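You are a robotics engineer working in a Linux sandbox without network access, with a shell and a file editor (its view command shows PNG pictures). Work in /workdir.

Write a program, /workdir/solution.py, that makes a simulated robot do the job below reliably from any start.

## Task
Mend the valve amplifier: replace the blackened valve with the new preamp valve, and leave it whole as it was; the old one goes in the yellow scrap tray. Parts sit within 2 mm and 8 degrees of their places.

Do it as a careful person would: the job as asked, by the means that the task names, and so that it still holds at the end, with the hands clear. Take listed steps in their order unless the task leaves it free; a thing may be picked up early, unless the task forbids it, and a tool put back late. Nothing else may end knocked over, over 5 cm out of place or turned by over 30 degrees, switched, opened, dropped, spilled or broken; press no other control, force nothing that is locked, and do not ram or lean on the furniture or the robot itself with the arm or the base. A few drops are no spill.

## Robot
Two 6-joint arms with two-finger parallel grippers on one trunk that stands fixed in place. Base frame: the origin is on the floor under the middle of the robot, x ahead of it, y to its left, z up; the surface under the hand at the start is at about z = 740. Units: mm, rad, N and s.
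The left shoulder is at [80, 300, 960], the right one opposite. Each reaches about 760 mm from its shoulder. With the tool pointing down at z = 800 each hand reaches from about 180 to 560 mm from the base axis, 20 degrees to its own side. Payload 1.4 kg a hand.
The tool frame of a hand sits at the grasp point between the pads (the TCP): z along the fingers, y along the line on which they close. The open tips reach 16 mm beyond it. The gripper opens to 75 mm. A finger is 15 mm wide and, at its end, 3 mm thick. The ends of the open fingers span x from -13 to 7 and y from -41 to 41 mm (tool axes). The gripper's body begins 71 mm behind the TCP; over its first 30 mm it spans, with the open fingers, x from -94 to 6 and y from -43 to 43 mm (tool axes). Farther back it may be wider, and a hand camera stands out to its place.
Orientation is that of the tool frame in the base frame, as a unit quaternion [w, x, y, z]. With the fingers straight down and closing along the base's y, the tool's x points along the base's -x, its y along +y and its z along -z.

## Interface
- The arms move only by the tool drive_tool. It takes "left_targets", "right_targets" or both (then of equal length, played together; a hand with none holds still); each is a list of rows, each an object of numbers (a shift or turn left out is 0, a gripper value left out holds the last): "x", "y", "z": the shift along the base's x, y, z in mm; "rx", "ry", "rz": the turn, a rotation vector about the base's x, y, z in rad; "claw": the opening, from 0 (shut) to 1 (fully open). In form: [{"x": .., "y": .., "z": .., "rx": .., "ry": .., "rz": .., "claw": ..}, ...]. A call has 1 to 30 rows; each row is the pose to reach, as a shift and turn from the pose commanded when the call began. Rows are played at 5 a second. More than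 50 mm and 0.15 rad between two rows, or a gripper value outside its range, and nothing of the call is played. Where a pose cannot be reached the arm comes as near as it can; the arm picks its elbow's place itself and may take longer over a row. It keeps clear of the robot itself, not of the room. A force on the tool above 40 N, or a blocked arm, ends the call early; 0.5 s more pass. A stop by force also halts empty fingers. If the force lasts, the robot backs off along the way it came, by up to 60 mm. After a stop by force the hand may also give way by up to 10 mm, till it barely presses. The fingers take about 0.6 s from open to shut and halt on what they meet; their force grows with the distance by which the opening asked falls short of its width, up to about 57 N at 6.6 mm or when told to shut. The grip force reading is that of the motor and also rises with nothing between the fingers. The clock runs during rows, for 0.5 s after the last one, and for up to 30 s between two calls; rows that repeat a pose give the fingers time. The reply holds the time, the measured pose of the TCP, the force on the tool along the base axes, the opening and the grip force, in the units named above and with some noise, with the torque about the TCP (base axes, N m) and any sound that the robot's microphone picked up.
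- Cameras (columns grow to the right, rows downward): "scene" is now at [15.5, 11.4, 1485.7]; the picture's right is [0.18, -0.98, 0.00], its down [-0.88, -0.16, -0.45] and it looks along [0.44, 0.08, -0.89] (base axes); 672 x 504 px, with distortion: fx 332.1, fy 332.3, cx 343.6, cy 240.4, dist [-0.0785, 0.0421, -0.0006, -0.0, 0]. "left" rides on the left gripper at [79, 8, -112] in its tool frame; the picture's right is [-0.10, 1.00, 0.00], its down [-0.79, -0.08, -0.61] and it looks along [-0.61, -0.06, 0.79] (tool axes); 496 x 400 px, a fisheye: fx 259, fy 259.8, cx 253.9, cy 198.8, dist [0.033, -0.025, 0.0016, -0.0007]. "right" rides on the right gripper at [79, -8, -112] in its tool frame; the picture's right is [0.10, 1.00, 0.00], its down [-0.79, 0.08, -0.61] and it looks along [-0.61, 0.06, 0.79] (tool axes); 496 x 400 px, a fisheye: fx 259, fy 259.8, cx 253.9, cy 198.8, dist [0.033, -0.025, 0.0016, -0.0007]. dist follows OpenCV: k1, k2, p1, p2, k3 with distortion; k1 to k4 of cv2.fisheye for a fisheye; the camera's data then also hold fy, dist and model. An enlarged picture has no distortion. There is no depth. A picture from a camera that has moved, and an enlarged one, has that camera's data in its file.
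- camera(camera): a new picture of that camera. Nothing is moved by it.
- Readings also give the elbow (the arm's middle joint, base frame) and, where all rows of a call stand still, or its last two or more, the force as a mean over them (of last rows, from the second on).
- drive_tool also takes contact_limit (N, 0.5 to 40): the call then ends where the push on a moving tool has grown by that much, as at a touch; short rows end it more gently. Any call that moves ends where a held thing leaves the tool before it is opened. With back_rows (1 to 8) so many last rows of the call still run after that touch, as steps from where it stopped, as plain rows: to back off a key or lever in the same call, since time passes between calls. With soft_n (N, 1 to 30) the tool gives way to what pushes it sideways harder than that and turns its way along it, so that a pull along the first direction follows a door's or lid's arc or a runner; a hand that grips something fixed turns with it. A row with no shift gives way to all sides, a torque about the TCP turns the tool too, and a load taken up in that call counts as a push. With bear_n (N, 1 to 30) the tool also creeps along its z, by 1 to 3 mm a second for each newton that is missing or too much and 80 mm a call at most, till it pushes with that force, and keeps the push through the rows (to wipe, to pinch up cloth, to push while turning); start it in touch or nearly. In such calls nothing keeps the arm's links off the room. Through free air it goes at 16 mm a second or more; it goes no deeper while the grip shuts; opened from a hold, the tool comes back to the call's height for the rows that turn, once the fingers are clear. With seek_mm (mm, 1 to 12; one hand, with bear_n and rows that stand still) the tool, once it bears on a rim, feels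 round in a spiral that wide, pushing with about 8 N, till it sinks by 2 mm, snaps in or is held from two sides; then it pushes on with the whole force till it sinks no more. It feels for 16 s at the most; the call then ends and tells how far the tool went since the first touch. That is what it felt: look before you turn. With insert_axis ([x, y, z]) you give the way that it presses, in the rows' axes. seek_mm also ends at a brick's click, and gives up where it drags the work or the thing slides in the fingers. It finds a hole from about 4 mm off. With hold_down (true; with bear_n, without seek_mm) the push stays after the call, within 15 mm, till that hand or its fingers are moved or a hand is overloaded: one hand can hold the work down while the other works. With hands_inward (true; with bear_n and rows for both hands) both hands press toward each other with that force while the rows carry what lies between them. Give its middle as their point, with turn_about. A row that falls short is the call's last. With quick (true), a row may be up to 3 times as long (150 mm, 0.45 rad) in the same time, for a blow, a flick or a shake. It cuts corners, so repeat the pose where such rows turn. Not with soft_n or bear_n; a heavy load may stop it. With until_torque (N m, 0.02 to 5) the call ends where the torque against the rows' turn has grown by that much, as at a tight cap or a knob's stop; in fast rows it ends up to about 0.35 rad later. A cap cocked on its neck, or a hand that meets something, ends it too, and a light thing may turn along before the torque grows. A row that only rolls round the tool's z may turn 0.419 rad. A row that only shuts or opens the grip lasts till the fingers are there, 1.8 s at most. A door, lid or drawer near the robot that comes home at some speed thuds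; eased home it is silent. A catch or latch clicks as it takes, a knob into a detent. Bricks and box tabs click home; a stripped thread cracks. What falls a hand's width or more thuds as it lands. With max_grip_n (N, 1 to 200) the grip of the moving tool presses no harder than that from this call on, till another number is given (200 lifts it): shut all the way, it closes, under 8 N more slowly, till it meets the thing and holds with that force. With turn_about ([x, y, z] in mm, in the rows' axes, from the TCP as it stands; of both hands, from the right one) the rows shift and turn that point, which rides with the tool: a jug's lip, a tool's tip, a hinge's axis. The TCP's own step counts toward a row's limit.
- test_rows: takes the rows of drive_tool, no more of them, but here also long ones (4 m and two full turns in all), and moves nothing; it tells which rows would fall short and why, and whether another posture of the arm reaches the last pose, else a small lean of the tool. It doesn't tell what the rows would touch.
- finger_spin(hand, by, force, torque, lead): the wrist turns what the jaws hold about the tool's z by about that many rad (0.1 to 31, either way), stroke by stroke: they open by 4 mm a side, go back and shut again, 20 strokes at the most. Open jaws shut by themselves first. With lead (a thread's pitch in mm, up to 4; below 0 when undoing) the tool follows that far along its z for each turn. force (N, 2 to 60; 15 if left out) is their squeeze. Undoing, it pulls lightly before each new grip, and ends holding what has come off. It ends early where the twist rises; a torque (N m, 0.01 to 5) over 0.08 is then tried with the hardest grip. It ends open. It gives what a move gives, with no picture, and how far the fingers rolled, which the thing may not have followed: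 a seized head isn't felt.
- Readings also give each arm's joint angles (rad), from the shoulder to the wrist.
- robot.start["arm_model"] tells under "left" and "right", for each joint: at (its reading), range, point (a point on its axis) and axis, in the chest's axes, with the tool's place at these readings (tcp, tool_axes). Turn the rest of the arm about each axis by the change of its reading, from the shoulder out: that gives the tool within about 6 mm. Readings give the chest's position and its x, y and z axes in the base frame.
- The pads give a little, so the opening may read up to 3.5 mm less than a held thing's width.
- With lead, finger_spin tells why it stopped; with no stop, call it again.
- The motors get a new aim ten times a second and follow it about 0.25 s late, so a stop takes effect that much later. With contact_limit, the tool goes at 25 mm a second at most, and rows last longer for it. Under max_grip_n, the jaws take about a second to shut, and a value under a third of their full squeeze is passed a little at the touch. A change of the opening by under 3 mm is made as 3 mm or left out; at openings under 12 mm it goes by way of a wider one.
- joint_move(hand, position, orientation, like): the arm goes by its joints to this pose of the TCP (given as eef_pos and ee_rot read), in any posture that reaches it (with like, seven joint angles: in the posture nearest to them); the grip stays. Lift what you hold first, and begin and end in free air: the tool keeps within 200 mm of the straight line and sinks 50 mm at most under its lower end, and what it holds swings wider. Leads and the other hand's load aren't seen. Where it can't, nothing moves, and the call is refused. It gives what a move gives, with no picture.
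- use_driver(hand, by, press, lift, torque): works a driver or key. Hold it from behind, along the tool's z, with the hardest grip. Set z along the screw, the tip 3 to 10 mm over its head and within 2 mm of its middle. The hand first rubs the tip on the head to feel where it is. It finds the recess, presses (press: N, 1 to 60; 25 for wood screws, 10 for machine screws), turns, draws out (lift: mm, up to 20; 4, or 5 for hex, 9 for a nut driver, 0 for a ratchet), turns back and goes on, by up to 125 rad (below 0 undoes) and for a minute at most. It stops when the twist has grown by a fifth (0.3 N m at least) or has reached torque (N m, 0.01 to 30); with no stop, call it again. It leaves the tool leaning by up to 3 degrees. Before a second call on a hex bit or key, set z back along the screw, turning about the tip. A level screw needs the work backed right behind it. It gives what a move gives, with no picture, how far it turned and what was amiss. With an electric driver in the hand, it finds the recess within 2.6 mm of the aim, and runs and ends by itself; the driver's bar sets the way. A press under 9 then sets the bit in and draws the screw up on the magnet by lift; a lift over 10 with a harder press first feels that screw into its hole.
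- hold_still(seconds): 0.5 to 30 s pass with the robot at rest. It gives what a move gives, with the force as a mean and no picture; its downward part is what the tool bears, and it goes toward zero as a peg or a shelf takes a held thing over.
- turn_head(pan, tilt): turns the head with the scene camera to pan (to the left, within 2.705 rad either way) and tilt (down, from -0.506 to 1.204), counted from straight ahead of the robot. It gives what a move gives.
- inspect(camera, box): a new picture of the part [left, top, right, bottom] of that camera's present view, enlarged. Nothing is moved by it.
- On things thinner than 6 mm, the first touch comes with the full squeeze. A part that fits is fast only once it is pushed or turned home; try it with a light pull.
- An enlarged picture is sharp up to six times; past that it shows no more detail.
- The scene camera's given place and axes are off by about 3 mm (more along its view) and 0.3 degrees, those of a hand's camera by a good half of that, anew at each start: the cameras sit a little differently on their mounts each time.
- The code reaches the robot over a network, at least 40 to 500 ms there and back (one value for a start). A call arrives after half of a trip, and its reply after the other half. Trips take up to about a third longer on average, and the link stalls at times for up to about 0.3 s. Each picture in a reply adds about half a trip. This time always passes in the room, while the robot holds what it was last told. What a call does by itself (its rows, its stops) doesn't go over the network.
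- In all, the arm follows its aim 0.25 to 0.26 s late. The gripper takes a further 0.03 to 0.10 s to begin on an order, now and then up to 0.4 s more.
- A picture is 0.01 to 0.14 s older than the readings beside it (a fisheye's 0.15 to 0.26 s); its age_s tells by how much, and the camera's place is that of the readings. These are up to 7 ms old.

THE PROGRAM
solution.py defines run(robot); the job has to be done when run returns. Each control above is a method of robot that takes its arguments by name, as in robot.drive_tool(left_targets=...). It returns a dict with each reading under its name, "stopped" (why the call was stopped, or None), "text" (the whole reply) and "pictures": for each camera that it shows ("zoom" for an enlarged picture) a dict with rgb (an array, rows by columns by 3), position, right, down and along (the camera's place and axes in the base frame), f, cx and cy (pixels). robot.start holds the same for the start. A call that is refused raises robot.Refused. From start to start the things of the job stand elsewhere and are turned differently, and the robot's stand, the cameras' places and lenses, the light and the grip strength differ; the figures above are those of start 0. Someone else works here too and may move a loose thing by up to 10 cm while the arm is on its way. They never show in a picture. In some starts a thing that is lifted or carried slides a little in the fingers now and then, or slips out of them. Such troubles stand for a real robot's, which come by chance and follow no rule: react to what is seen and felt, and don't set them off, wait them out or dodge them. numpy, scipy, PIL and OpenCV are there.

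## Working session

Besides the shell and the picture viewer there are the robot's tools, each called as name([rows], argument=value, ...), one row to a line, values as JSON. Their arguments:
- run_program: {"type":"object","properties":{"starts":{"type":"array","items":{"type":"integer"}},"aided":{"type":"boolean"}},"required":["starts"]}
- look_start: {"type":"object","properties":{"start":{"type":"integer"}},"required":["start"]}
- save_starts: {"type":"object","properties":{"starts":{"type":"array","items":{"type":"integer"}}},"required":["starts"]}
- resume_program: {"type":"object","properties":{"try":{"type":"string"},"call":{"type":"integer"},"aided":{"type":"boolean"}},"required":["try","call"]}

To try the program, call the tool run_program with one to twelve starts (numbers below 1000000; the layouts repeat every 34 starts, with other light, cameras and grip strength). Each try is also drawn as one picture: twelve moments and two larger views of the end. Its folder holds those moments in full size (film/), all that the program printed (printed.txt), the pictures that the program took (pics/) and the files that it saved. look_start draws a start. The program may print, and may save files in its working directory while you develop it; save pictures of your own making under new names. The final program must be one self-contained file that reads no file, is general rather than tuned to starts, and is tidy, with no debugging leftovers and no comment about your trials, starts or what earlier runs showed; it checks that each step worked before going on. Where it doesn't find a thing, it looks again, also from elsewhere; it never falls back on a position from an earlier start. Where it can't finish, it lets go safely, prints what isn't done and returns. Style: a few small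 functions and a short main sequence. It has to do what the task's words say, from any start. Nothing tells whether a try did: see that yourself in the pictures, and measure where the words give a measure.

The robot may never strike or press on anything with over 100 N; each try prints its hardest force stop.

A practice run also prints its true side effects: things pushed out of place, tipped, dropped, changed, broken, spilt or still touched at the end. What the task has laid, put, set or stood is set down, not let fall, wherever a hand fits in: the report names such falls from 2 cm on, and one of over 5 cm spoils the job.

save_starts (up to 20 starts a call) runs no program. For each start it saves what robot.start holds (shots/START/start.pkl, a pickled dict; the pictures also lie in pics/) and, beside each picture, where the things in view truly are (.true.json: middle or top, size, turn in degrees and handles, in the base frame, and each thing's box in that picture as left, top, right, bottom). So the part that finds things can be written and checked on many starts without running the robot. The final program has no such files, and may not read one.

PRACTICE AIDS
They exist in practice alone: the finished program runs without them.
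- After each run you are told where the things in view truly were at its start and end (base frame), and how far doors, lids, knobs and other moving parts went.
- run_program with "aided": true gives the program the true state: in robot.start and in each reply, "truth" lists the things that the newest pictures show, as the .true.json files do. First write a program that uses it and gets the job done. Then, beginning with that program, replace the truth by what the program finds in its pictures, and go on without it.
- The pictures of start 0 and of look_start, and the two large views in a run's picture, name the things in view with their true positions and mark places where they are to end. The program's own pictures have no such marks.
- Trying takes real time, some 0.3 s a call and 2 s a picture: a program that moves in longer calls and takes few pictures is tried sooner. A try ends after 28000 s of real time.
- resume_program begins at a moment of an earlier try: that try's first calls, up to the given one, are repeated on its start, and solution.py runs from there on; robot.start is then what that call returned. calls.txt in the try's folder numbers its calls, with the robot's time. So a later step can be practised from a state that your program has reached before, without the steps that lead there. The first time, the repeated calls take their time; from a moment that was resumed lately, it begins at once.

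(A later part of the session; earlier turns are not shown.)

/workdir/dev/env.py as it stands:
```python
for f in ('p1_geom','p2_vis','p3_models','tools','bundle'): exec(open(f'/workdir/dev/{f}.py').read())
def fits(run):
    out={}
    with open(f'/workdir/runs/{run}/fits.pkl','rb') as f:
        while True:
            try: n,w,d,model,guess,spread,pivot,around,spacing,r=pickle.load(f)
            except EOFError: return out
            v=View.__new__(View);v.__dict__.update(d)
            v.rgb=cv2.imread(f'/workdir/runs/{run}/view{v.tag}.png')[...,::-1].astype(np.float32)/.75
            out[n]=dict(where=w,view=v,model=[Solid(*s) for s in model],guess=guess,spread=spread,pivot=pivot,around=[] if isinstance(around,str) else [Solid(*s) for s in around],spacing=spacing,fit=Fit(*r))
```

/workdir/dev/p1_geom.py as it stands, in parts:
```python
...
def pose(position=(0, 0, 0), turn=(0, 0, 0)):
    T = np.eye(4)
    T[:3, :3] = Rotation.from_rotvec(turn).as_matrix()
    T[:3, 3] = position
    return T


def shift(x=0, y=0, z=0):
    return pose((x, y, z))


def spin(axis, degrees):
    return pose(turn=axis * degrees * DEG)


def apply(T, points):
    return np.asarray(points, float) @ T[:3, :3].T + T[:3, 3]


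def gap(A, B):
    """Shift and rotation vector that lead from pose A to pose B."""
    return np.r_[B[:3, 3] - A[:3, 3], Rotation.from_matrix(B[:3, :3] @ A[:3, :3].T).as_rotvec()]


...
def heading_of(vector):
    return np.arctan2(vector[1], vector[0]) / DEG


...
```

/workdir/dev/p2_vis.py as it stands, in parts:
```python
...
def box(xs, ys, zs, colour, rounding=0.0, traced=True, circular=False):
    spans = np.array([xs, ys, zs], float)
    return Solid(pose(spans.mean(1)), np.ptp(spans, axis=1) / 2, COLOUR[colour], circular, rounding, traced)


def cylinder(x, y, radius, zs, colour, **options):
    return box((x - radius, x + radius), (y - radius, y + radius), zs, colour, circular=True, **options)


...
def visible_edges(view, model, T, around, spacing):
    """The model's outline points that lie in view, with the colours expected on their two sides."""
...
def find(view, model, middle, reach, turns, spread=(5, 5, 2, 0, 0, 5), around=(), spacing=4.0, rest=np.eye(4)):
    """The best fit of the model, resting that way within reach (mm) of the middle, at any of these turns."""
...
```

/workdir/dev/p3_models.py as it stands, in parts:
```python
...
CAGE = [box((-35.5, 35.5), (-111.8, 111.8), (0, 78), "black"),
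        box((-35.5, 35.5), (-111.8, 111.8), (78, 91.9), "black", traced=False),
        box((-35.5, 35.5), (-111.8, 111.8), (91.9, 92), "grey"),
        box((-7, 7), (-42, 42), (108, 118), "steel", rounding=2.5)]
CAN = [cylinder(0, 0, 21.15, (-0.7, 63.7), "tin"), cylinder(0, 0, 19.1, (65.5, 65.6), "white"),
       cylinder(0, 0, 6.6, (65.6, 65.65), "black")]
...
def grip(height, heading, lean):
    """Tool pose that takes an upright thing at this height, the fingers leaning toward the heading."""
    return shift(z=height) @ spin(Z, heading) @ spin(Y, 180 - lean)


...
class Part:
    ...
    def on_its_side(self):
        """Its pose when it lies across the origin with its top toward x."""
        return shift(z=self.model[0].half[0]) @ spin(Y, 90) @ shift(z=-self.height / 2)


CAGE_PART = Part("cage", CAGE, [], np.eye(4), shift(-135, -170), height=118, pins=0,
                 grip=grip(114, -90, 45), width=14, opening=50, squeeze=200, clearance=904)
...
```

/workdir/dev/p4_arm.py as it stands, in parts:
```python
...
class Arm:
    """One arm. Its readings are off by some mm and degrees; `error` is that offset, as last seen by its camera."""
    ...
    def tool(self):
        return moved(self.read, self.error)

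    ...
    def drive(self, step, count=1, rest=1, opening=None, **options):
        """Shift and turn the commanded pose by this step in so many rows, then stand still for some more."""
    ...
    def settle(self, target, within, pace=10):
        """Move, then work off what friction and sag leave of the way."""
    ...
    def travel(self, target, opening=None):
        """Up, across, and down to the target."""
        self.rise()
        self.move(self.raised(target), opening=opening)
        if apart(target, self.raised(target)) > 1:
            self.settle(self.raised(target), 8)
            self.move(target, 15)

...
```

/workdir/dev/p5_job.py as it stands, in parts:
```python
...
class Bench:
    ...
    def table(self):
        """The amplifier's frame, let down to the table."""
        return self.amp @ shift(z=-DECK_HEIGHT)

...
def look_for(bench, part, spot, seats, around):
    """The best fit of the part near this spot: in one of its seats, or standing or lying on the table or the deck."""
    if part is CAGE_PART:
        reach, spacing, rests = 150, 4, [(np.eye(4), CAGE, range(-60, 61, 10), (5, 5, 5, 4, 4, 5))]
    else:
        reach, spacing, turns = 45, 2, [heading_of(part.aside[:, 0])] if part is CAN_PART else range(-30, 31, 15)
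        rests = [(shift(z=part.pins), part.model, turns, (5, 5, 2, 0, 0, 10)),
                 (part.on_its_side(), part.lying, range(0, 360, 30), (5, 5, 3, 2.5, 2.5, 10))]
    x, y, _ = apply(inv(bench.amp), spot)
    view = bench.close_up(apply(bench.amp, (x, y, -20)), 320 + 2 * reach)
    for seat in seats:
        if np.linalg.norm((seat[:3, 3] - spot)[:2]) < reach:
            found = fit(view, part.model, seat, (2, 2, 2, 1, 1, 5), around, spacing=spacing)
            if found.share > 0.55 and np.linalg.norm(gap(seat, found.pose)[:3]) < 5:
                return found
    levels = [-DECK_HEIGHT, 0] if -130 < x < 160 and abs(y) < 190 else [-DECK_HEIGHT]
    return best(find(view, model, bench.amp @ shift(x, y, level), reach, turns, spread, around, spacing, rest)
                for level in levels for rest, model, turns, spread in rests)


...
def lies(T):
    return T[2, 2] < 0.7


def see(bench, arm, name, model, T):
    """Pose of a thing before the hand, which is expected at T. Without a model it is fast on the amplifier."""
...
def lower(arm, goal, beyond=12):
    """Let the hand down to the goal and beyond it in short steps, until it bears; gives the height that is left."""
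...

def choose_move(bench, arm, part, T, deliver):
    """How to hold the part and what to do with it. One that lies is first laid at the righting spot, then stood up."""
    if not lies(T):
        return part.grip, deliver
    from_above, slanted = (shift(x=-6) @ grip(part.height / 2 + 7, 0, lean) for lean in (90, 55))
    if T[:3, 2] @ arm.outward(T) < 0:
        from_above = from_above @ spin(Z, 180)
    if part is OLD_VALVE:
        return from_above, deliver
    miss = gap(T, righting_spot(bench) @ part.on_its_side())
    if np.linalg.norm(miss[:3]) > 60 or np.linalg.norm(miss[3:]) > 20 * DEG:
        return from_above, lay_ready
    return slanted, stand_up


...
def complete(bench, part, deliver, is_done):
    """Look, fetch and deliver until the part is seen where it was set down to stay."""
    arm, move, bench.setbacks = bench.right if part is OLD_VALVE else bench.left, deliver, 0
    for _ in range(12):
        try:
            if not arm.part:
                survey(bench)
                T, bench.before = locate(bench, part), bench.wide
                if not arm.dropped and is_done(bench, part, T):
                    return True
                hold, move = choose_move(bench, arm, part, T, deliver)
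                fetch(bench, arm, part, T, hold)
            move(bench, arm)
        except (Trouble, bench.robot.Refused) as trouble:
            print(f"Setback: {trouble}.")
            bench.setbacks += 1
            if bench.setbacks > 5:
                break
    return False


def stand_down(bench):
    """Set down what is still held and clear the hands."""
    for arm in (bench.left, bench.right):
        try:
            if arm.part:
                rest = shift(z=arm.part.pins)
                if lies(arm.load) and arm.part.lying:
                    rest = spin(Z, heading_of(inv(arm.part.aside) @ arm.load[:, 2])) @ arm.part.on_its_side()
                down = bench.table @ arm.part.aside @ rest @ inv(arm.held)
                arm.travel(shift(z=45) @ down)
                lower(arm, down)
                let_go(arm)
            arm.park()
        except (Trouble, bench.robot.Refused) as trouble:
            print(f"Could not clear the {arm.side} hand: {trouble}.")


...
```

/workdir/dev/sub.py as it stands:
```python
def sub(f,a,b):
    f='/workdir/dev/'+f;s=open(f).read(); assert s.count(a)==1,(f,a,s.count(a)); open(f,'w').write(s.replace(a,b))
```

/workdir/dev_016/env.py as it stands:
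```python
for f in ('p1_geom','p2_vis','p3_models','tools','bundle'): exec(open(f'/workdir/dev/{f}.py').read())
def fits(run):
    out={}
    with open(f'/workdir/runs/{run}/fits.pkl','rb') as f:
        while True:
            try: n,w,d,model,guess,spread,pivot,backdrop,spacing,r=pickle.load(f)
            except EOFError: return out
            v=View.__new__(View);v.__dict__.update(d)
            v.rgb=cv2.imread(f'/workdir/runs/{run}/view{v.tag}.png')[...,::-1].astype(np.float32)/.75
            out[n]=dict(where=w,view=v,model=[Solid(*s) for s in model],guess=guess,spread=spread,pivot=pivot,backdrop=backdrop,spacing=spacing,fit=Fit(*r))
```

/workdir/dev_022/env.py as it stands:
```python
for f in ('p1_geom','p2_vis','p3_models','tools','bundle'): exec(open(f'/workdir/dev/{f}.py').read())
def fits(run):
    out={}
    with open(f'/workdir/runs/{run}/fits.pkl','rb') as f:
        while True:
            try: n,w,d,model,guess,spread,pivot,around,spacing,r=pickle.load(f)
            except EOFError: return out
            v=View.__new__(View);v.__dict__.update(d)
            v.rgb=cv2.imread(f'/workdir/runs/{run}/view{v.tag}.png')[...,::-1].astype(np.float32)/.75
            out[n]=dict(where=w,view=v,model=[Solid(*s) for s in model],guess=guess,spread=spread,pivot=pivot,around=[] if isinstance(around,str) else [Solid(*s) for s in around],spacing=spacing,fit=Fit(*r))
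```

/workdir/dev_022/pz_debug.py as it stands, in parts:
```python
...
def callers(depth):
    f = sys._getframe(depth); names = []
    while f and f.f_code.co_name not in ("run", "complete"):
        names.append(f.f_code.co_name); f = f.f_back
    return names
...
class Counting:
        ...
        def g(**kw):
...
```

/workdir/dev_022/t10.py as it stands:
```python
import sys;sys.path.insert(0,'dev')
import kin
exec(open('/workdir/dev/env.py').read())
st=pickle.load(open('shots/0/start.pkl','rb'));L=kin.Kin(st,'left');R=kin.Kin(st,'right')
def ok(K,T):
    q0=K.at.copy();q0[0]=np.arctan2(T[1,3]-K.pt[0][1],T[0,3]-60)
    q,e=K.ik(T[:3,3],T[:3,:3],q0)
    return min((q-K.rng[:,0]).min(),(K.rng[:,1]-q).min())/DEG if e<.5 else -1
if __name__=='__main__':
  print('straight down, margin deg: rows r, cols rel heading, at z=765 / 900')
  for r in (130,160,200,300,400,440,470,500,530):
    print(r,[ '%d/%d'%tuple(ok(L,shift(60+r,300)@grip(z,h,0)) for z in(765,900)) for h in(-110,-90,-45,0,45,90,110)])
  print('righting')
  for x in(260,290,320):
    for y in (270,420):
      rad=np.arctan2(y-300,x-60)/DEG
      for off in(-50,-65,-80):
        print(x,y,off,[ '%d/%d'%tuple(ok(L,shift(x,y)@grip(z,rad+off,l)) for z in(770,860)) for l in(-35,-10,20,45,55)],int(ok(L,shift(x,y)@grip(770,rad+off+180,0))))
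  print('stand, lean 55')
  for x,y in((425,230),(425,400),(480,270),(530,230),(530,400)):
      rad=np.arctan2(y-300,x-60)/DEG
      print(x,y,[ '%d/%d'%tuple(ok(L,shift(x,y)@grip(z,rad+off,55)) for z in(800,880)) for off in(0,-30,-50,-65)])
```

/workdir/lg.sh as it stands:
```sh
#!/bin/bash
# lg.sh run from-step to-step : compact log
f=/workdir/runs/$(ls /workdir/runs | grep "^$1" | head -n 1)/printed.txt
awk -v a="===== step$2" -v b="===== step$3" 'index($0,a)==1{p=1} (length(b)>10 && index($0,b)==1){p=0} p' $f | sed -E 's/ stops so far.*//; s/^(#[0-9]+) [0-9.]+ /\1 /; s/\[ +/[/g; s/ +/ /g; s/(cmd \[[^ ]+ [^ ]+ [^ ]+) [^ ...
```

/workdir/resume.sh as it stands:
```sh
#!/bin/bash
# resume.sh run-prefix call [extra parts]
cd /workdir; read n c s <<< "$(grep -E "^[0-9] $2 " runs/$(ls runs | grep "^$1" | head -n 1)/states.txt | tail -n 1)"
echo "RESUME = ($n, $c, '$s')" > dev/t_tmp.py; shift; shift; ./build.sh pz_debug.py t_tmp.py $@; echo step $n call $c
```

View /workdir/pics/a.png

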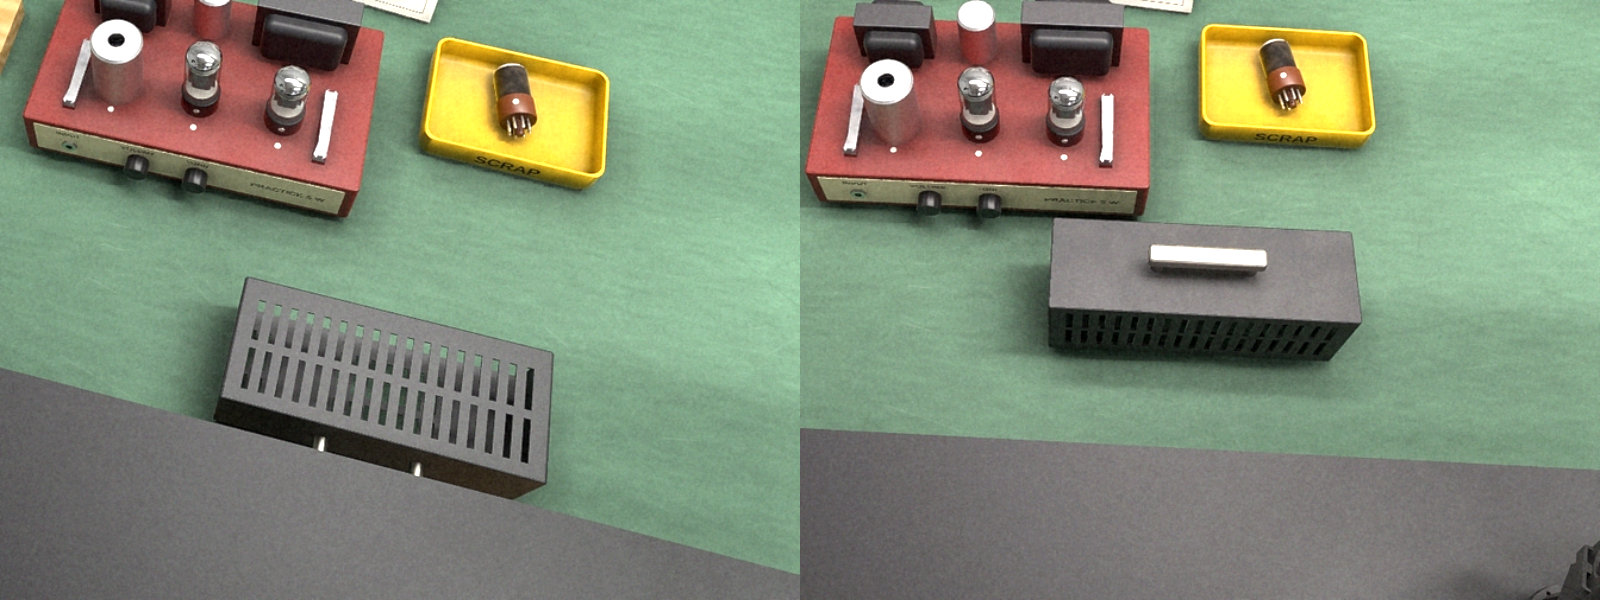

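```bash
cd /workdir && cp -r dev dev_025 && cat > /tmp/e.py <<'EOF'
exec(open('dev/sub.py').read())
sub('dev/p3_models.py','''CAN = [cylinder(0, 0, 21.15, (-0.7, 63.7), "tin")''','''LYING_CAGE = [box((-35.4, 35.5), (-111.8, 111.8), (0, 92), "black"),
              box((-35.5, -35.4), (-111.8, 111.8), (0, 92), "grey"), CAGE[3]]
CAN = [cylinder(0, 0, 21.15, (-0.7, 63.7), "tin")''')
sub('dev/p3_models.py','Part("cage", CAGE, [], ','Part("cage", CAGE, LYING_CAGE, ')
sub('dev/p5_job.py','''        reach, spacing, rests = 150, 4, [(np.eye(4), CAGE, range(-60, 61, 10), (5, 5, 5, 4, 4, 5))]
''','''        reach, spacing = 150, 4
        rests = [(np.eye(4), CAGE, range(-60, 61, 10), (5, 5, 5, 4, 4, 5)),
                 (part.on_its_side(), part.lying, range(0, 360, 12), (5, 5, 2, 0, 0, 5))]
''')
sub('dev/p5_job.py','''def choose_move(''','''def tip_up(bench, arm, T):
    """Stand the cage up: press on its upper wall near the open foot and draw that over the edge on the table."""
    def fingertip(turn, above=0):
        edge = shift(*apply(T, (35.5, 0, 0))) @ spin(Z, heading_of(-T[:3, 2]))
        return edge @ shift(*apply(spin(Y, turn), (-10, -20, 71))) @ shift(6) @ grip(16 + above, 0, -5)

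    arm.travel(fingertip(0, 70), opening=0)
    for above in (70, 20):
        arm.settle(fingertip(0, above), 4)
        T = see(bench, arm, "cage", LYING_CAGE, T)
    arm.settle(fingertip(0, 10), 2)
    lower(arm, fingertip(0))
    for turn in range(0, 70, 10):
        arm.drive(gap(fingertip(turn), fingertip(turn + 10)), 3)
    arm.move(fingertip(70, 10) @ shift(-25), 4)


def choose_move(''')
sub('dev/p5_job.py','''                hold, move = choose_move(''','''                if part is CAGE_PART and lies(T):
                    tip_up(bench, bench.right, T)
                    continue
                hold, move = choose_move(''')
sub('dev/p5_job.py','if lies(arm.load) and arm.part.lying:','if lies(arm.load):')
EOF
python3 /tmp/e.py && cat > dev/t30.py <<'EOF'
exec(open('/workdir/dev/t10.py').read().split("if __name__")[0])
exec(open('/workdir/dev/p4_arm.py').read());exec(open('/workdir/dev/p5_job.py').read())
import time
np.set_printoptions(precision=1,suppress=True)
for run in ('025_start109','025_start116'):
    F=fits(run)
    for n,f in F.items():
        if n>78 and 'look_for' in f['where'] and len(f['model'])==4 and n<130 and 'best<look' in f['where']:
            v=f['view']; amp=[g for m,g in F.items() if m<n and g['where']=='survey<survey'][-1]['fit'].pose
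            mid=shift(*f['guess'][:2,3],amp[2,3]-62)
            t=time.time()
            out=[]
            for turns in (range(-84,90,12),range(96,270,12)):
                r=find(v,LYING_CAGE,mid,150,turns,(5,5,2,0,0,5),f['around'],4,CAGE_PART.on_its_side())
                out.append(f"{apply(r.pose,(0,0,59))} {heading_of(r.pose[:3,2]):.0f} {r.share:.2f} {r.count}")
            print(run,n,f['fit'].pose[:3,3],f"{f['fit'].share:.2f}",f['fit'].count,'| lying',*out,f"{time.time()-t:.1f}s")
for x in (220,280,350,420):
    print(x,[[int(ok(R,shift(x,y)@grip(z,0,-5))) for z in (790,830,900,950)] for y in (-260,-190,-120,-60,0)])
EOF
python3 dev/t30.py
```

```text
Traceback (most recent call last):
  File "/tmp/e.py", line 2, in <module>
    sub('dev/p3_models.py','''CAN = [cylinder(0, 0, 21.15, (-0.7, 63.7), "tin")''','''LYING_CAGE = [box((-35.4, 35.5), (-111.8, 111.8), (0, 92), "black"),
    ~~~^^^^^^^^^^^^^^^^^^^^^^^^^^^^^^^^^^^^^^^^^^^^^^^^^^^^^^^^^^^^^^^^^^^^^^^^^^^^^^^^^^^^^^^^^^^^^^^^^^^^^^^^^^^^^^^^^^^^^^^^^^^^^^^^^^^^^^^^^^^^^^^^^^^
  File "<string>", line 2, in sub
FileNotFoundError: [Errno 2] No such file or directory: '/workdir/dev/dev/p3_models.py'
python3.13: can't open file '/workdir/dev/t30.py': [Errno 2] No such file or directory
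```

```bash
cd /workdir && cat dev/sub.py; sed -i "s#sub('dev/p#sub('p#" /tmp/e.py && python3 /tmp/e.py && cat > dev/t30.py <<'EOF'
exec(open('/workdir/dev/t10.py').read().split("if __name__")[0])
exec(open('/workdir/dev/p4_arm.py').read());exec(open('/workdir/dev/p5_job.py').read())
import time
np.set_printoptions(precision=1,suppress=True)
for run in ('025_start109','025_start116'):
    F=fits(run)
    for n,f in F.items():
        if n>78 and 'look_for' in f['where'] and len(f['model'])==4 and n<130 and 'best<look' in f['where']:
            v=f['view']; amp=[g for m,g in F.items() if m<n and g['where']=='survey<survey'][-1]['fit'].pose
            mid=shift(*f['guess'][:2,3],amp[2,3]-62)
            t=time.time()
            out=[]
            for turns in (range(-84,90,12),range(96,270,12)):
                r=find(v,LYING_CAGE,mid,150,turns,(5,5,2,0,0,5),f['around'],4,CAGE_PART.on_its_side())
                out.append(f"{apply(r.pose,(0,0,59))} {heading_of(r.pose[:3,2]):.0f} {r.share:.2f} {r.count}")
            print(run,n,f['fit'].pose[:3,3],f"{f['fit'].share:.2f}",f['fit'].count,'| lying',*out,f"{time.time()-t:.1f}s")
for x in (220,280,350,420):
    print(x,[[int(ok(R,shift(x,y)@grip(z,0,-5))) for z in (790,830,900,950)] for y in (-260,-190,-120,-60,0)])
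EOF
python3 dev/t30.py
```

```text
def sub(f,a,b):
    f='/workdir/dev/'+f;s=open(f).read(); assert s.count(a)==1,(f,a,s.count(a)); open(f,'w').write(s.replace(a,b))
025_start109 80 [298.2 -99.2 741.6] 0.69 226 | lying [313.7 -98.1 772.5] -0 0.39 172 [288.4 -98.  770.5] 180 0.39 182 4.5s
025_start109 91 [ 227.6 -101.7  718. ] 0.42 134 | lying [ 251.  -101.9  776.9] -1 0.90 273 [ 225.  -101.7  776.7] 179 0.99 272 4.4s
025_start109 92 [ 228.3 -102.3  720.5] 0.43 135 | lying [ 251.  -101.8  777. ] -1 0.90 272 [ 225.  -101.6  776.7] 179 0.99 272 4.4s
025_start109 100 [ 227.  -102.6  720.7] 0.42 132 | lying [ 249.6 -101.9  776.6] -0 0.90 303 [ 223.6 -101.7  776.4] 180 0.99 303 4.3s
025_start109 101 [476.  370.9 737.3] 0.13 41 | lying [502.  374.  775.7] -4 0.09 35 [475.5 376.1 775.9] 176 0.10 39 4.5s
025_start109 103 [384.4  90.8 801.9] 0.37 130 | lying [431.9 101.5 775. ] 0 0.32 108 [420.9 224.3 774.8] 157 0.11 42 4.1s
025_start109 104 [ 493.2 -217.8  742.9] 0.33 107 | lying [ 500.1 -220.4  775.4] -2 0.31 125 [ 475.4 -219.9  774.1] 179 0.28 104 4.1s
025_start109 106 [391.2  52.1 788.3] 0.56 170 | lying [431.6 101.4 775.5] 0 0.33 110 [405.7 101.4 775.3] -180 0.32 119 4.0s
025_start109 114 [ 227.4 -102.4  720.7] 0.41 133 | lying [ 250.2 -101.9  776.8] -0 0.90 304 [ 224.2 -101.8  776.6] 180 0.98 304 4.5s
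025_start109 122 [ 228.  -102.   720.7] 0.41 133 | lying [ 251.  -101.8  776.9] -1 0.90 272 [ 225.  -101.6  776.6] 179 0.99 272 4.4s
025_start116 84 [ 302.3 -149.4  737.7] 0.77 236 | lying [ 317.6 -159.5  769.7] 0 0.32 146 [ 291.6 -159.8  769.2] -180 0.32 153 4.3s
025_start116 95 [ 234.9 -159.4  726.9] 0.42 132 | lying [ 256.6 -157.9  771.7] 2 0.81 292 [ 230.9 -159.1  770.9] -178 0.76 275 4.2s
025_start116 96 [ 235.1 -159.6  727.2] 0.41 139 | lying [ 256.7 -158.   771.4] 2 0.81 288 [ 230.8 -159.   770.9] -178 0.77 276 4.3s
025_start116 104 [ 233.4 -164.8  708.8] 0.41 141 | lying [ 255.  -160.7  769.8] 2 0.71 258 [ 229.1 -161.6  769.6] -178 0.70 257 4.3s
025_start116 105 [ 708.8 -110.2  737.7] 0.21 106 | lying [ 750.8 -212.6  770.4] 16 0.09 71 [ 730.  -237.1  771.2] -164 0.08 60 4.3s
025_start116 106 [471.  338.7 736.1] 0.12 41 | lying [495.4 331.  771.9] 3 0.10 41 [470.1 342.5 772.1] -179 0.10 37 4.4s
025_start116 107 [ 472.3 -293.2  742.4] 0.30 101 | lying [ 483.2 -300.2  771.2] -1 0.28 114 [ 456.2 -299.2  772.7] 179 0.27 98 4.3s
025_start116 108 [ 458.6 -498.1  737.7] 0.05 26 | lying [ 507.2 -587.2  772.9] 70 0.07 77 [ 557.6 -604.5  773.2] -108 0.05 63 4.4s
025_start116 110 [416.2  -3.2 741.1] 0.45 134 | lying [436.   48.4 772.2] 0 0.35 113 [434.5 127.1 772.6] 90 0.24 91 4.1s
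025_start116 116 [ 217.5 -159.6  790.8] 0.42 124 | lying [ 256.1 -159.5  770.6] 2 0.74 273 [ 230.2 -160.5  770.2] -178 0.68 266 4.4s
025_start116 124 [ 235.3 -159.9  726.4] 0.42 141 | lying [ 256.5 -157.7  771.9] 2 0.82 297 [ 230.8 -158.9  771.1] -178 0.82 283 4.4s
220 [[31, 34, 27, 14], [36, 39, 27, 15], [45, 44, 27, 16], [50, 41, 26, 15], [45, 37, 23, 12]]
280 [[45, 43, 26, 15], [50, 42, 26, 15], [48, 40, 25, 14], [44, 37, 22, 12], [39, 32, 18, 7]]
350 [[45, 37, 23, 12], [43, 36, 22, 11], [40, 33, 19, 8], [36, 29, 15, 4], [29, 22, 9, -1]]
420 [[35, 28, 15, 4], [33, 26, 13, 2], [29, 22, 9, -1], [23, 16, 1, -1], [12, 3, -1, -1]]
```

```bash
cd /workdir && cat dev/tools.py | head -50; cat > dev/t31.py <<'EOF'
exec(open('/workdir/dev/env.py').read())
np.set_printoptions(precision=1,suppress=True)
ims=[]
M=LYING_CAGE+[cylinder(0,y,3,(92,108),'steel') for y in(-36,36)]
for run,n in (('025_start109',91),('025_start116',95)):
    F=fits(run);f=F[n]
    v=f['view']; amp=[g for m,g in F.items() if m<n and g['where']=='survey<survey'][-1]['fit'].pose
    mid=shift(*f['guess'][:2,3],amp[2,3]-62)
    for turns in (range(-12,13,12),range(168,200,12)):
        r=find(v,M,mid,150,turns,(5,5,3,0,0,5),f['around'],4,CAGE_PART.on_its_side())
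        print(apply(r.pose,(0,0,59)),r.share,r.count)
    e=visible_edges(v,M,r.pose,f['around'],4)
    im=cv2.resize(np.clip(v.rgb[...,::-1]*1.4,0,255).astype(np.uint8),None,fx=2,fy=2,interpolation=cv2.INTER_CUBIC)
    for p in e.pixels: cv2.circle(im,tuple(np.rint(p*2+.5).astype(int)),1,(0,0,255),-1)
    c=(e.pixels.mean(0)*2).astype(int); ims.append(im[max(0,c[1]-280):,max(0,c[0]-400):][:520,:800])
h=min(i.shape[0] for i in ims)
cv2.imwrite('pics/a.png',np.hstack([i[:h] for i in ims]))
EOF
python3 dev/t31.py
```

```text
import json,pickle,sys,os,glob
from PIL import Image
np.set_printoptions(precision=2,suppress=True,linewidth=170)
def load(path):
    if not path.startswith('/'): path='/workdir/runs/'+path
    d=json.load(open(path.replace('.png','.json')));d['rgb']=np.array(Image.open(path).convert('RGB'));return d
def draw(view,model,T,k=2,around=(),spacing=4.,crop=None,im=None):
    if im is None: im=cv2.resize((255*np.clip(view.rgb/255,0,1)**.75).astype(np.uint8),None,fx=k,fy=k,interpolation=cv2.INTER_CUBIC)
    e=visible_edges(view,model,T,around,spacing)
    if len(e.points):
        f,w=nearest_edges(view,e,2)
        for p,a,b in zip(e.pixels,f,w):
            cv2.circle(im,tuple(np.rint(((p+.5)*k-.5)*16).astype(int)),int(8*k+4),(0,255,0) if b>.2 and abs(a)<1.2 else (255,255,0) if b>.2 else (255,0,255),-1,cv2.LINE_AA,4)
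    if crop:
        lo=np.maximum(e.pixels.min(0)-crop,0)*k;hi=(e.pixels.max(0)+crop)*k;im=im[int(lo[1]):int(hi[1]),int(lo[0]):int(hi[0])]
    return im
def sheet(ims,cols,w,out='/workdir/pics/a.png',asp=.78,labels=None):
    h=int(w*asp);W=Image.new('RGB',(cols*w,-(-len(ims)//cols)*h))
    for i,im in enumerate(ims):
        im=Image.fromarray(im);k=min(w/im.width,h/im.height);im=np.array(im.resize((int(im.width*k),int(im.height*k)),Image.LANCZOS))
        if labels: cv2.putText(im,str(labels[i]),(3,14),0,.5,(0,255,255))
        W.paste(Image.fromarray(im),((i%cols)*w,(i//cols)*h))
    W.save(out)
def show6(g): return np.r_[g[:3],g[3:]/DEG]
[ 251.  -101.9  776.9] 0.9008566412880542 273
[ 225.  -101.7  776.6] 0.9344481904696427 277
[ 256.8 -158.1  771.1] 0.7921336390455174 280
[ 231.  -159.3  770.4] 0.6556597354788612 272
```

View /workdir/pics/a.png

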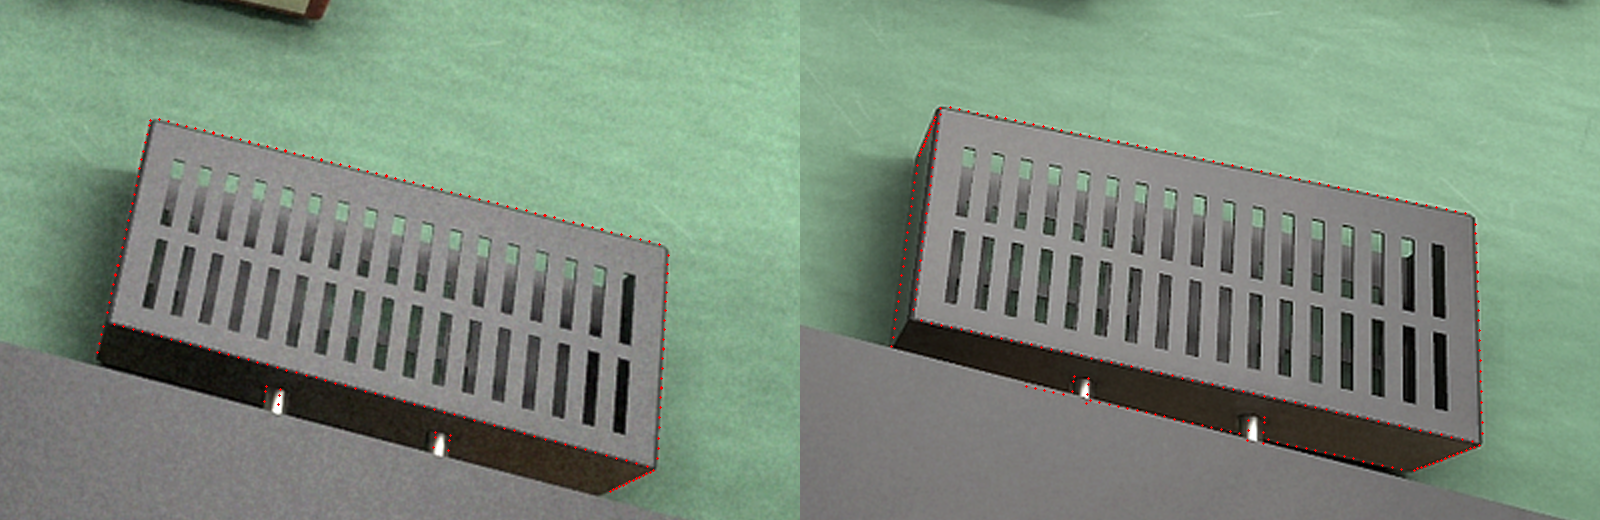

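```bash
cd /workdir && python3 -c "
exec(open('dev/sub.py').read())
sub('p5_job.py','range(0, 360, 12), (5, 5, 2, 0, 0, 5))','range(120, 241, 10), (5, 5, 3, 0, 0, 5))')" && cat >> dev/t_tip.py <<'EOF'

_d3 = Arm.drive
def d3(self, *a, **k):
    _d3(self, *a, **k)
    if self.side == "right" and "tip_up" in callers(1)[:3] and "lower" not in callers(1) and self.tool[2, 3] < 835:
        self.robot.camera(camera="scene")
Arm.drive = d3
EOF
./resume.sh 025_start109 256 t_tip.py
```

```text
step 5 call 256
```

resume_program(try="025_start109", call=256, aided=true)

```text
start 109: the program ran to its end; ended at 864 s after 371 calls; force stops 0; side effects: none; picture: runs/026_start109/film.png
truly, at the start (base frame, mm): valve cage middle [427.0, 80.0, 861.0], turned -90.0 degrees; preamp valve middle [480.0, 310.0, 784.0], turned -90.0 degrees; power valve middle [427.0, 80.0, 833.0], turned -90.0 degrees; rectifier valve middle [427.0, 10.0, 829.0], turned -90.0 degrees; shield can middle [427.0, 150.0, 835.0], turned -90.0 degrees; yellow scrap tray top [511.0, -185.0, 744.0], turned -92.0 degrees; valve stand middle [480.0, 310.0, 752.0], turned -90.0 degrees; yellow scrap tray middle [511.0, -185.0, 755.0], turned -92.0 degrees; valve amplifier middle [450.0, 80.0, 800.0], turned -90.0 degrees; leaflet middle [717.0, 93.0, 873.0], turned -96.0 degrees
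truly, at the end (base frame, mm): valve cage middle [239.0, -99.0, 776.0], turned -89.0 degrees; preamp valve middle [427.0, 150.0, 824.0], turned -90.0 degrees; power valve middle [427.0, 80.0, 833.0], turned -90.0 degrees; rectifier valve middle [427.0, 10.0, 829.0], turned -90.0 degrees; shield can middle [427.0, 150.0, 835.0], turned -90.0 degrees; blackened valve middle [521.0, -185.0, 760.0], turned -79.0 degrees; yellow scrap tray top [511.0, -185.0, 744.0], turned -92.0 degrees; valve stand middle [480.0, 310.0, 752.0], turned -90.0 degrees; yellow scrap tray middle [511.0, -185.0, 755.0], turned -92.0 degrees
```

```bash
cd /workdir && ./lg.sh 026_start109 5 | cut -c1-200 | head -60; ls runs/026_start109/pics | head -30
```

```text
===== step5 after call 256 cpu 0
--- survey step5 after call 256
#257 l d3<move<travel<park<survey [270.7 419.5 999.7] cmd [-36.3 522.8 6.7] short [-0.7 0.5 0.3] F [-1.7 -1.2 -2.6] w 0.0 39.9
 truth cage [223, -98, 776] -1 90; preamp [427, 150, 824] 0 0; power [427, 80, 833] 0 0; rectifier [427, 10, 829] 0 0; shield [427, 150, 835] 0 0; blackened [521, -185, 760] 11 93; stand [480, 310, 75
 fit1 survey<survey [427.8 76.4 802.9 0. 0. 0.1] d [0. -0. -0. 0. 0. -0.] share 0.82 n 422
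 fit2 best<look_for<locate [283.3 -102.2 776.6 -127. 0.5 127. ] d [-12.8 -8.7 0.2 0. 0. -10.5] share 0.99 n 305
#262 r d3<move<travel<tip_up [278.7 -122.6 949.4] cmd [9.5 300.8 -50.3] short [0.5 0.4 0.6] F [-2.5 -2.2 -1.4] w 0.0 25.8
#263 r d3<move<travel<tip_up [278.6 -121.8 900.3] cmd [0.5 0.4 -51.3] short [0.6 -0.4 -2.2] F [0. -1.2 0.8] w 0.0 25.2
 truth amplifier [450, 80, 800] 0 0
 fit3 anchor<see<tip_up [423.2 80.3 802.8 1.6 1.7 0.5] d [-4.7 4. -0.2 1.6 1.7 0.4] share 0.80 n 357
 fit4 see<tip_up [282.7 -102.5 775.4 -127.4 1.6 127. ] d [-0.6 -0.2 -1.2 -0.7 -0.2 -0.3] share 0.69 n 347
#265 r d3<move<settle<tip_up [277.9 -122. 846.8] cmd [-0.2 -0.9 -54.6] short [0.7 -0.8 0.1] F [-1.6 0.6 1.9] w 0.0 25.9
 fit5 anchor<see<tip_up [427.4 76.2 803. 0.3 0.3 0.3] d [-0.5 -0.2 0.1 0.3 0.3 0.2] share 0.70 n 309
 fit6 see<tip_up [282.5 -101.8 775.3 -128. 1.9 126.3] d [-0.2 0.7 -0.1 -0.1 -0.6 -0.2] share 0.71 n 340
#267 r d3<move<settle<tip_up [279.3 -122.4 836.6] cmd [1.2 -1.1 -10.3] short [-0.6 0.3 0.2] F [-2.1 -0.2 0.9] w 0.0 26.2
#268 r d3<lower<tip_up [280. -121.9 834.2] cmd [-0.2 0.1 -3.] short [-0.9 -0.4 -0.6] F [0.3 -0.7 1.5] w 0.0 25.9
#269 r d3<lower<tip_up [278.9 -121.9 832. ] cmd [-0.5 -0.1 -3.] short [0.6 -0.1 -0.8] F [3.4 2.3 8.6] w 0.0 25.3
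#270 r d3<tip_up [289.6 -121.3 832. ] cmd [12.5 -0.2 0.7] short [1.8 -0.8 0.7] F [-3.7 -1.2 0.1] w 0.0 25.4
#272 r d3<tip_up [303.8 -119.9 829. ] cmd [12.4 -0.2 -1.5] short [-1.8 -1.6 1.5] F [-2.4 -1.1 0.8] w 0.0 26.1
#274 r d3<tip_up [316.3 -119.8 826. ] cmd [12. -0.2 -3.7] short [-0.5 -0.3 -0.7] F [-2.5 -0.6 0.1] w 0.0 25.4
 truth leaflet [717, 93, 873] -6 0
#276 r d3<tip_up [327.7 -119.8 819.7] cmd [11.1 -0.2 -5.7] short [-0.3 -0.2 0.6] F [-2.7 -0.4 1.2] w 0.0 25.5
#278 r d3<tip_up [335.5 -121. 812.3] cmd [10. -0.2 -7.5] short [2.2 1. -0.1] F [-3.4 -1.1 0.9] w 0.0 25.7
#280 r d3<tip_up [343.9 -121.9 804.2] cmd [8.5 -0.1 -9.1] short [0.1 0.8 -1.] F [-4. -1.5 0.7] w 0.0 25.7
#282 r d3<tip_up [350.3 -121.7 793.4] cmd [6.8 -0.1 -10.5] short [0.4 -0.3 0.3] F [-4.7 -1.6 1.1] w 0.0 25.7
#284 r d3<move<tip_up [379.6 -122.7 797.6] cmd [26.6 -2.1 3.9] short [-2.7 -1.1 -0.3] F [-3.8 -2.4 0.1] w 0.0 25.4
--- survey step5 after call 285
#286 r d3<move<rise<travel<park [378.9 -123.6 945.6] cmd [0. 0. 152.4] short [0.7 0.9 4.4] F [0.4 -0.2 -1.9] w 0.0 25.7
#287 r d3<move<travel<park<survey [268.9 -420.8 1001. ] cmd [-108.9 -296.4 54.4] short [1.1 0.8 -1.] F [0.5 0.1 -1.6] w 0.0 25.7
 fit7 survey<survey [427.9 76.4 802.9 0. 0. 0.1] d [0. -0. -0. 0. 0. 0.] share 0.81 n 421
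 fit8 best<look_for<locate [283.4 -102.2 776.7 -127.1 0.5 127.1] d [-17.8 -8.7 0.3 -0. 0. -10.5] share 0.99 n 306
#292 r d3<move<travel<tip_up [281.7 -123.1 950.9] cmd [10.4 298.7 -51.] short [-2.4 1. -0.9] F [-3.3 -2.9 -1.5] w 0.0 26.1
#293 r d3<move<travel<tip_up [278. -122.5 900.8] cmd [-2.4 1. -52.7] short [1.3 0.4 -2.6] F [0. 0. 1.8] w 0.0 25.6
 fit9 anchor<see<tip_up [427.9 76.8 802.5 -0.3 -0.2 0.1] d [0. 0.4 -0.4 -0.3 -0.2 -0. ] share 0.84 n 340
 fit10 see<tip_up [282.6 -102.2 775.5 127.3 -2.5 -126.9] d [-0.8 -0. -1.2 -1.3 -0.2 -0.6] share 0.70 n 359
#295 r d3<move<settle<tip_up [277.8 -123.2 847.3] cmd [0. 0.5 -53.7] short [0.5 0.3 -0.3] F [0.6 -0.5 2.4] w 0.0 26.1
 fit11 anchor<see<tip_up [426.8 77. 802.8 0.2 0.1 0.3] d [-1.1 0.6 -0.1 0.2 0.1 0.2] share 0.71 n 309
 fit12 see<tip_up [282.7 -101.7 775.5 -128.2 1.7 126.1] d [0.1 0.5 -0. 0.6 -0.7 0.1] share 0.73 n 347
#297 r d3<move<settle<tip_up [279.5 -121.4 836.6] cmd [0.8 1.2 -10.7] short [-0.6 -0.6 0.4] F [0.2 0.1 2. ] w 0.0 25.3
#298 r d3<lower<tip_up [279.5 -121.8 834. ] cmd [-0.2 -0.2 -3.] short [-0.2 0.2 -0.4] F [-0.5 -0.1 1.5] w 0.0 25.8
#299 r d3<lower<tip_up [279.4 -121.8 832.1] cmd [-0.2 -0.1 -3.] short [-0.1 -0.1 -1.1] F [1.7 -0.8 10.4] w 0.0 25.8
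#300 r d3<tip_up [284.5 -122.9 831.9] cmd [12.5 -0.2 0.7] short [7.4 0.9 0.9] F [-4.1 -0.8 2.9] w 0.0 25.9
 truth cage [223, -98, 776] 0 90
#302 r d3<tip_up [301.7 -120.8 829.4] cmd [12.4 -0.2 -1.5] short [-4.8 -2.3 1.] F [-3.8 -0.2 0.3] w 0.0 25.6
 truth cage [224, -98, 776] 0 90
#304 r d3<tip_up [315.7 -119.4 825.5] cmd [12. -0.2 -3.7] short [-2. -1.6 0.2] F [-4.6 -2.2 1. ] w 0.0 25.7
#306 r d3<tip_up [326.5 -119.6 819.9] cmd [11.1 -0.2 -5.7] short [0.3 0. -0.1] F [-3.8 -0.2 0.5] w 0.0 25.8
#308 r d3<tip_up [336. -120.3 812.9] cmd [10. -0.2 -7.5] short [0.5 0.5 -0.5] F [-3.4 -1.3 0.9] w 0.0 25.6
#310 r d3<tip_up [343.6 -120.9 803.1] cmd [8.5 -0.1 -9.1] short [0.9 0.5 0.7] F [-3.4 -1.6 0.9] w 0.0 25.5
#312 r d3<tip_up [350.1 -120.5 793. ] cmd [6.8 -0.1 -10.5] short [0.3 -0.5 -0.4] F [-3.8 -1.3 1.4] w 0.0 25.4
#314 r d3<move<tip_up [380. -122.7 796.9] cmd [27. -3. 4.5] short [-2.9 -0.8 0.6] F [-4.6 -1.6 0.4] w 0.0 25.7
--- survey step5 after call 315
#316 r d3<move<rise<travel<park [379.1 -123.8 946.8] cmd [0. 0. 153.1] short [0.9 1.1 3.2] F [-0.1 0.8 -1.9] w 0.0 25.1
#317 r d3<move<travel<park<survey [269.2 -423. 1001.7] cmd [-109.1 -296.2 53.2] short [0.8 3. -1.7] F [1.2 -0.7 -0.3] w 0.0 25.5
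 fit13 survey<survey [427.9 76.4 802.9 0. 0. 0.1] d [-0. -0. 0. 0. 0. 0.] share 0.82 n 423
 fit14 best<look_for<locate [284. -102. 776.7 -127.2 0.2 127.2] d [-12.1 -8.5 0.3 0. 0. -10.3] share 0.99 n 307
#322 r d3<move<travel<tip_up [282.6 -122.2 949.7] cmd [10.8 301.1 -51.7] short [-2.6 0.3 0.3] F [-3.2 -2.4 -1. ] w 0.0 25.7
#323 r d3<move<travel<tip_up [278.4 -121.7 900.1] cmd [-2.6 0.3 -51.5] short [1.6 -0.2 -1.9] F [-1.8 -2.2 1.4] w 0.0 25.9
 fit15 anchor<see<tip_up [428.3 75.6 803.2 -0.3 -0.1 -0.1] d [0.4 -0.7 0.3 -0.3 -0.1 -0.2] share 0.85 n 335
 fit16 see<tip_up [283.7 -102. 774.7 127.2 -1.7 -126.9] d [-0.3 0. -2. -0.9 -0.2 -0.4] share 0.69 n 356
298_scene.json
298_scene.png
299_zoom.json
299_zoom.png
300_zoom.json
300_zoom.png
303_right.json
303_right.png
305_right.json
305_right.png
311_scene.json
311_scene.png
313_scene.json
313_scene.png
315_scene.json
315_scene.png
317_scene.json
317_scene.png
319_scene.json
319_scene.png
321_scene.json
321_scene.png
323_scene.json
323_scene.png
325_scene.json
325_scene.png
329_scene.json
329_scene.png
330_zoom.json
330_zoom.png
```

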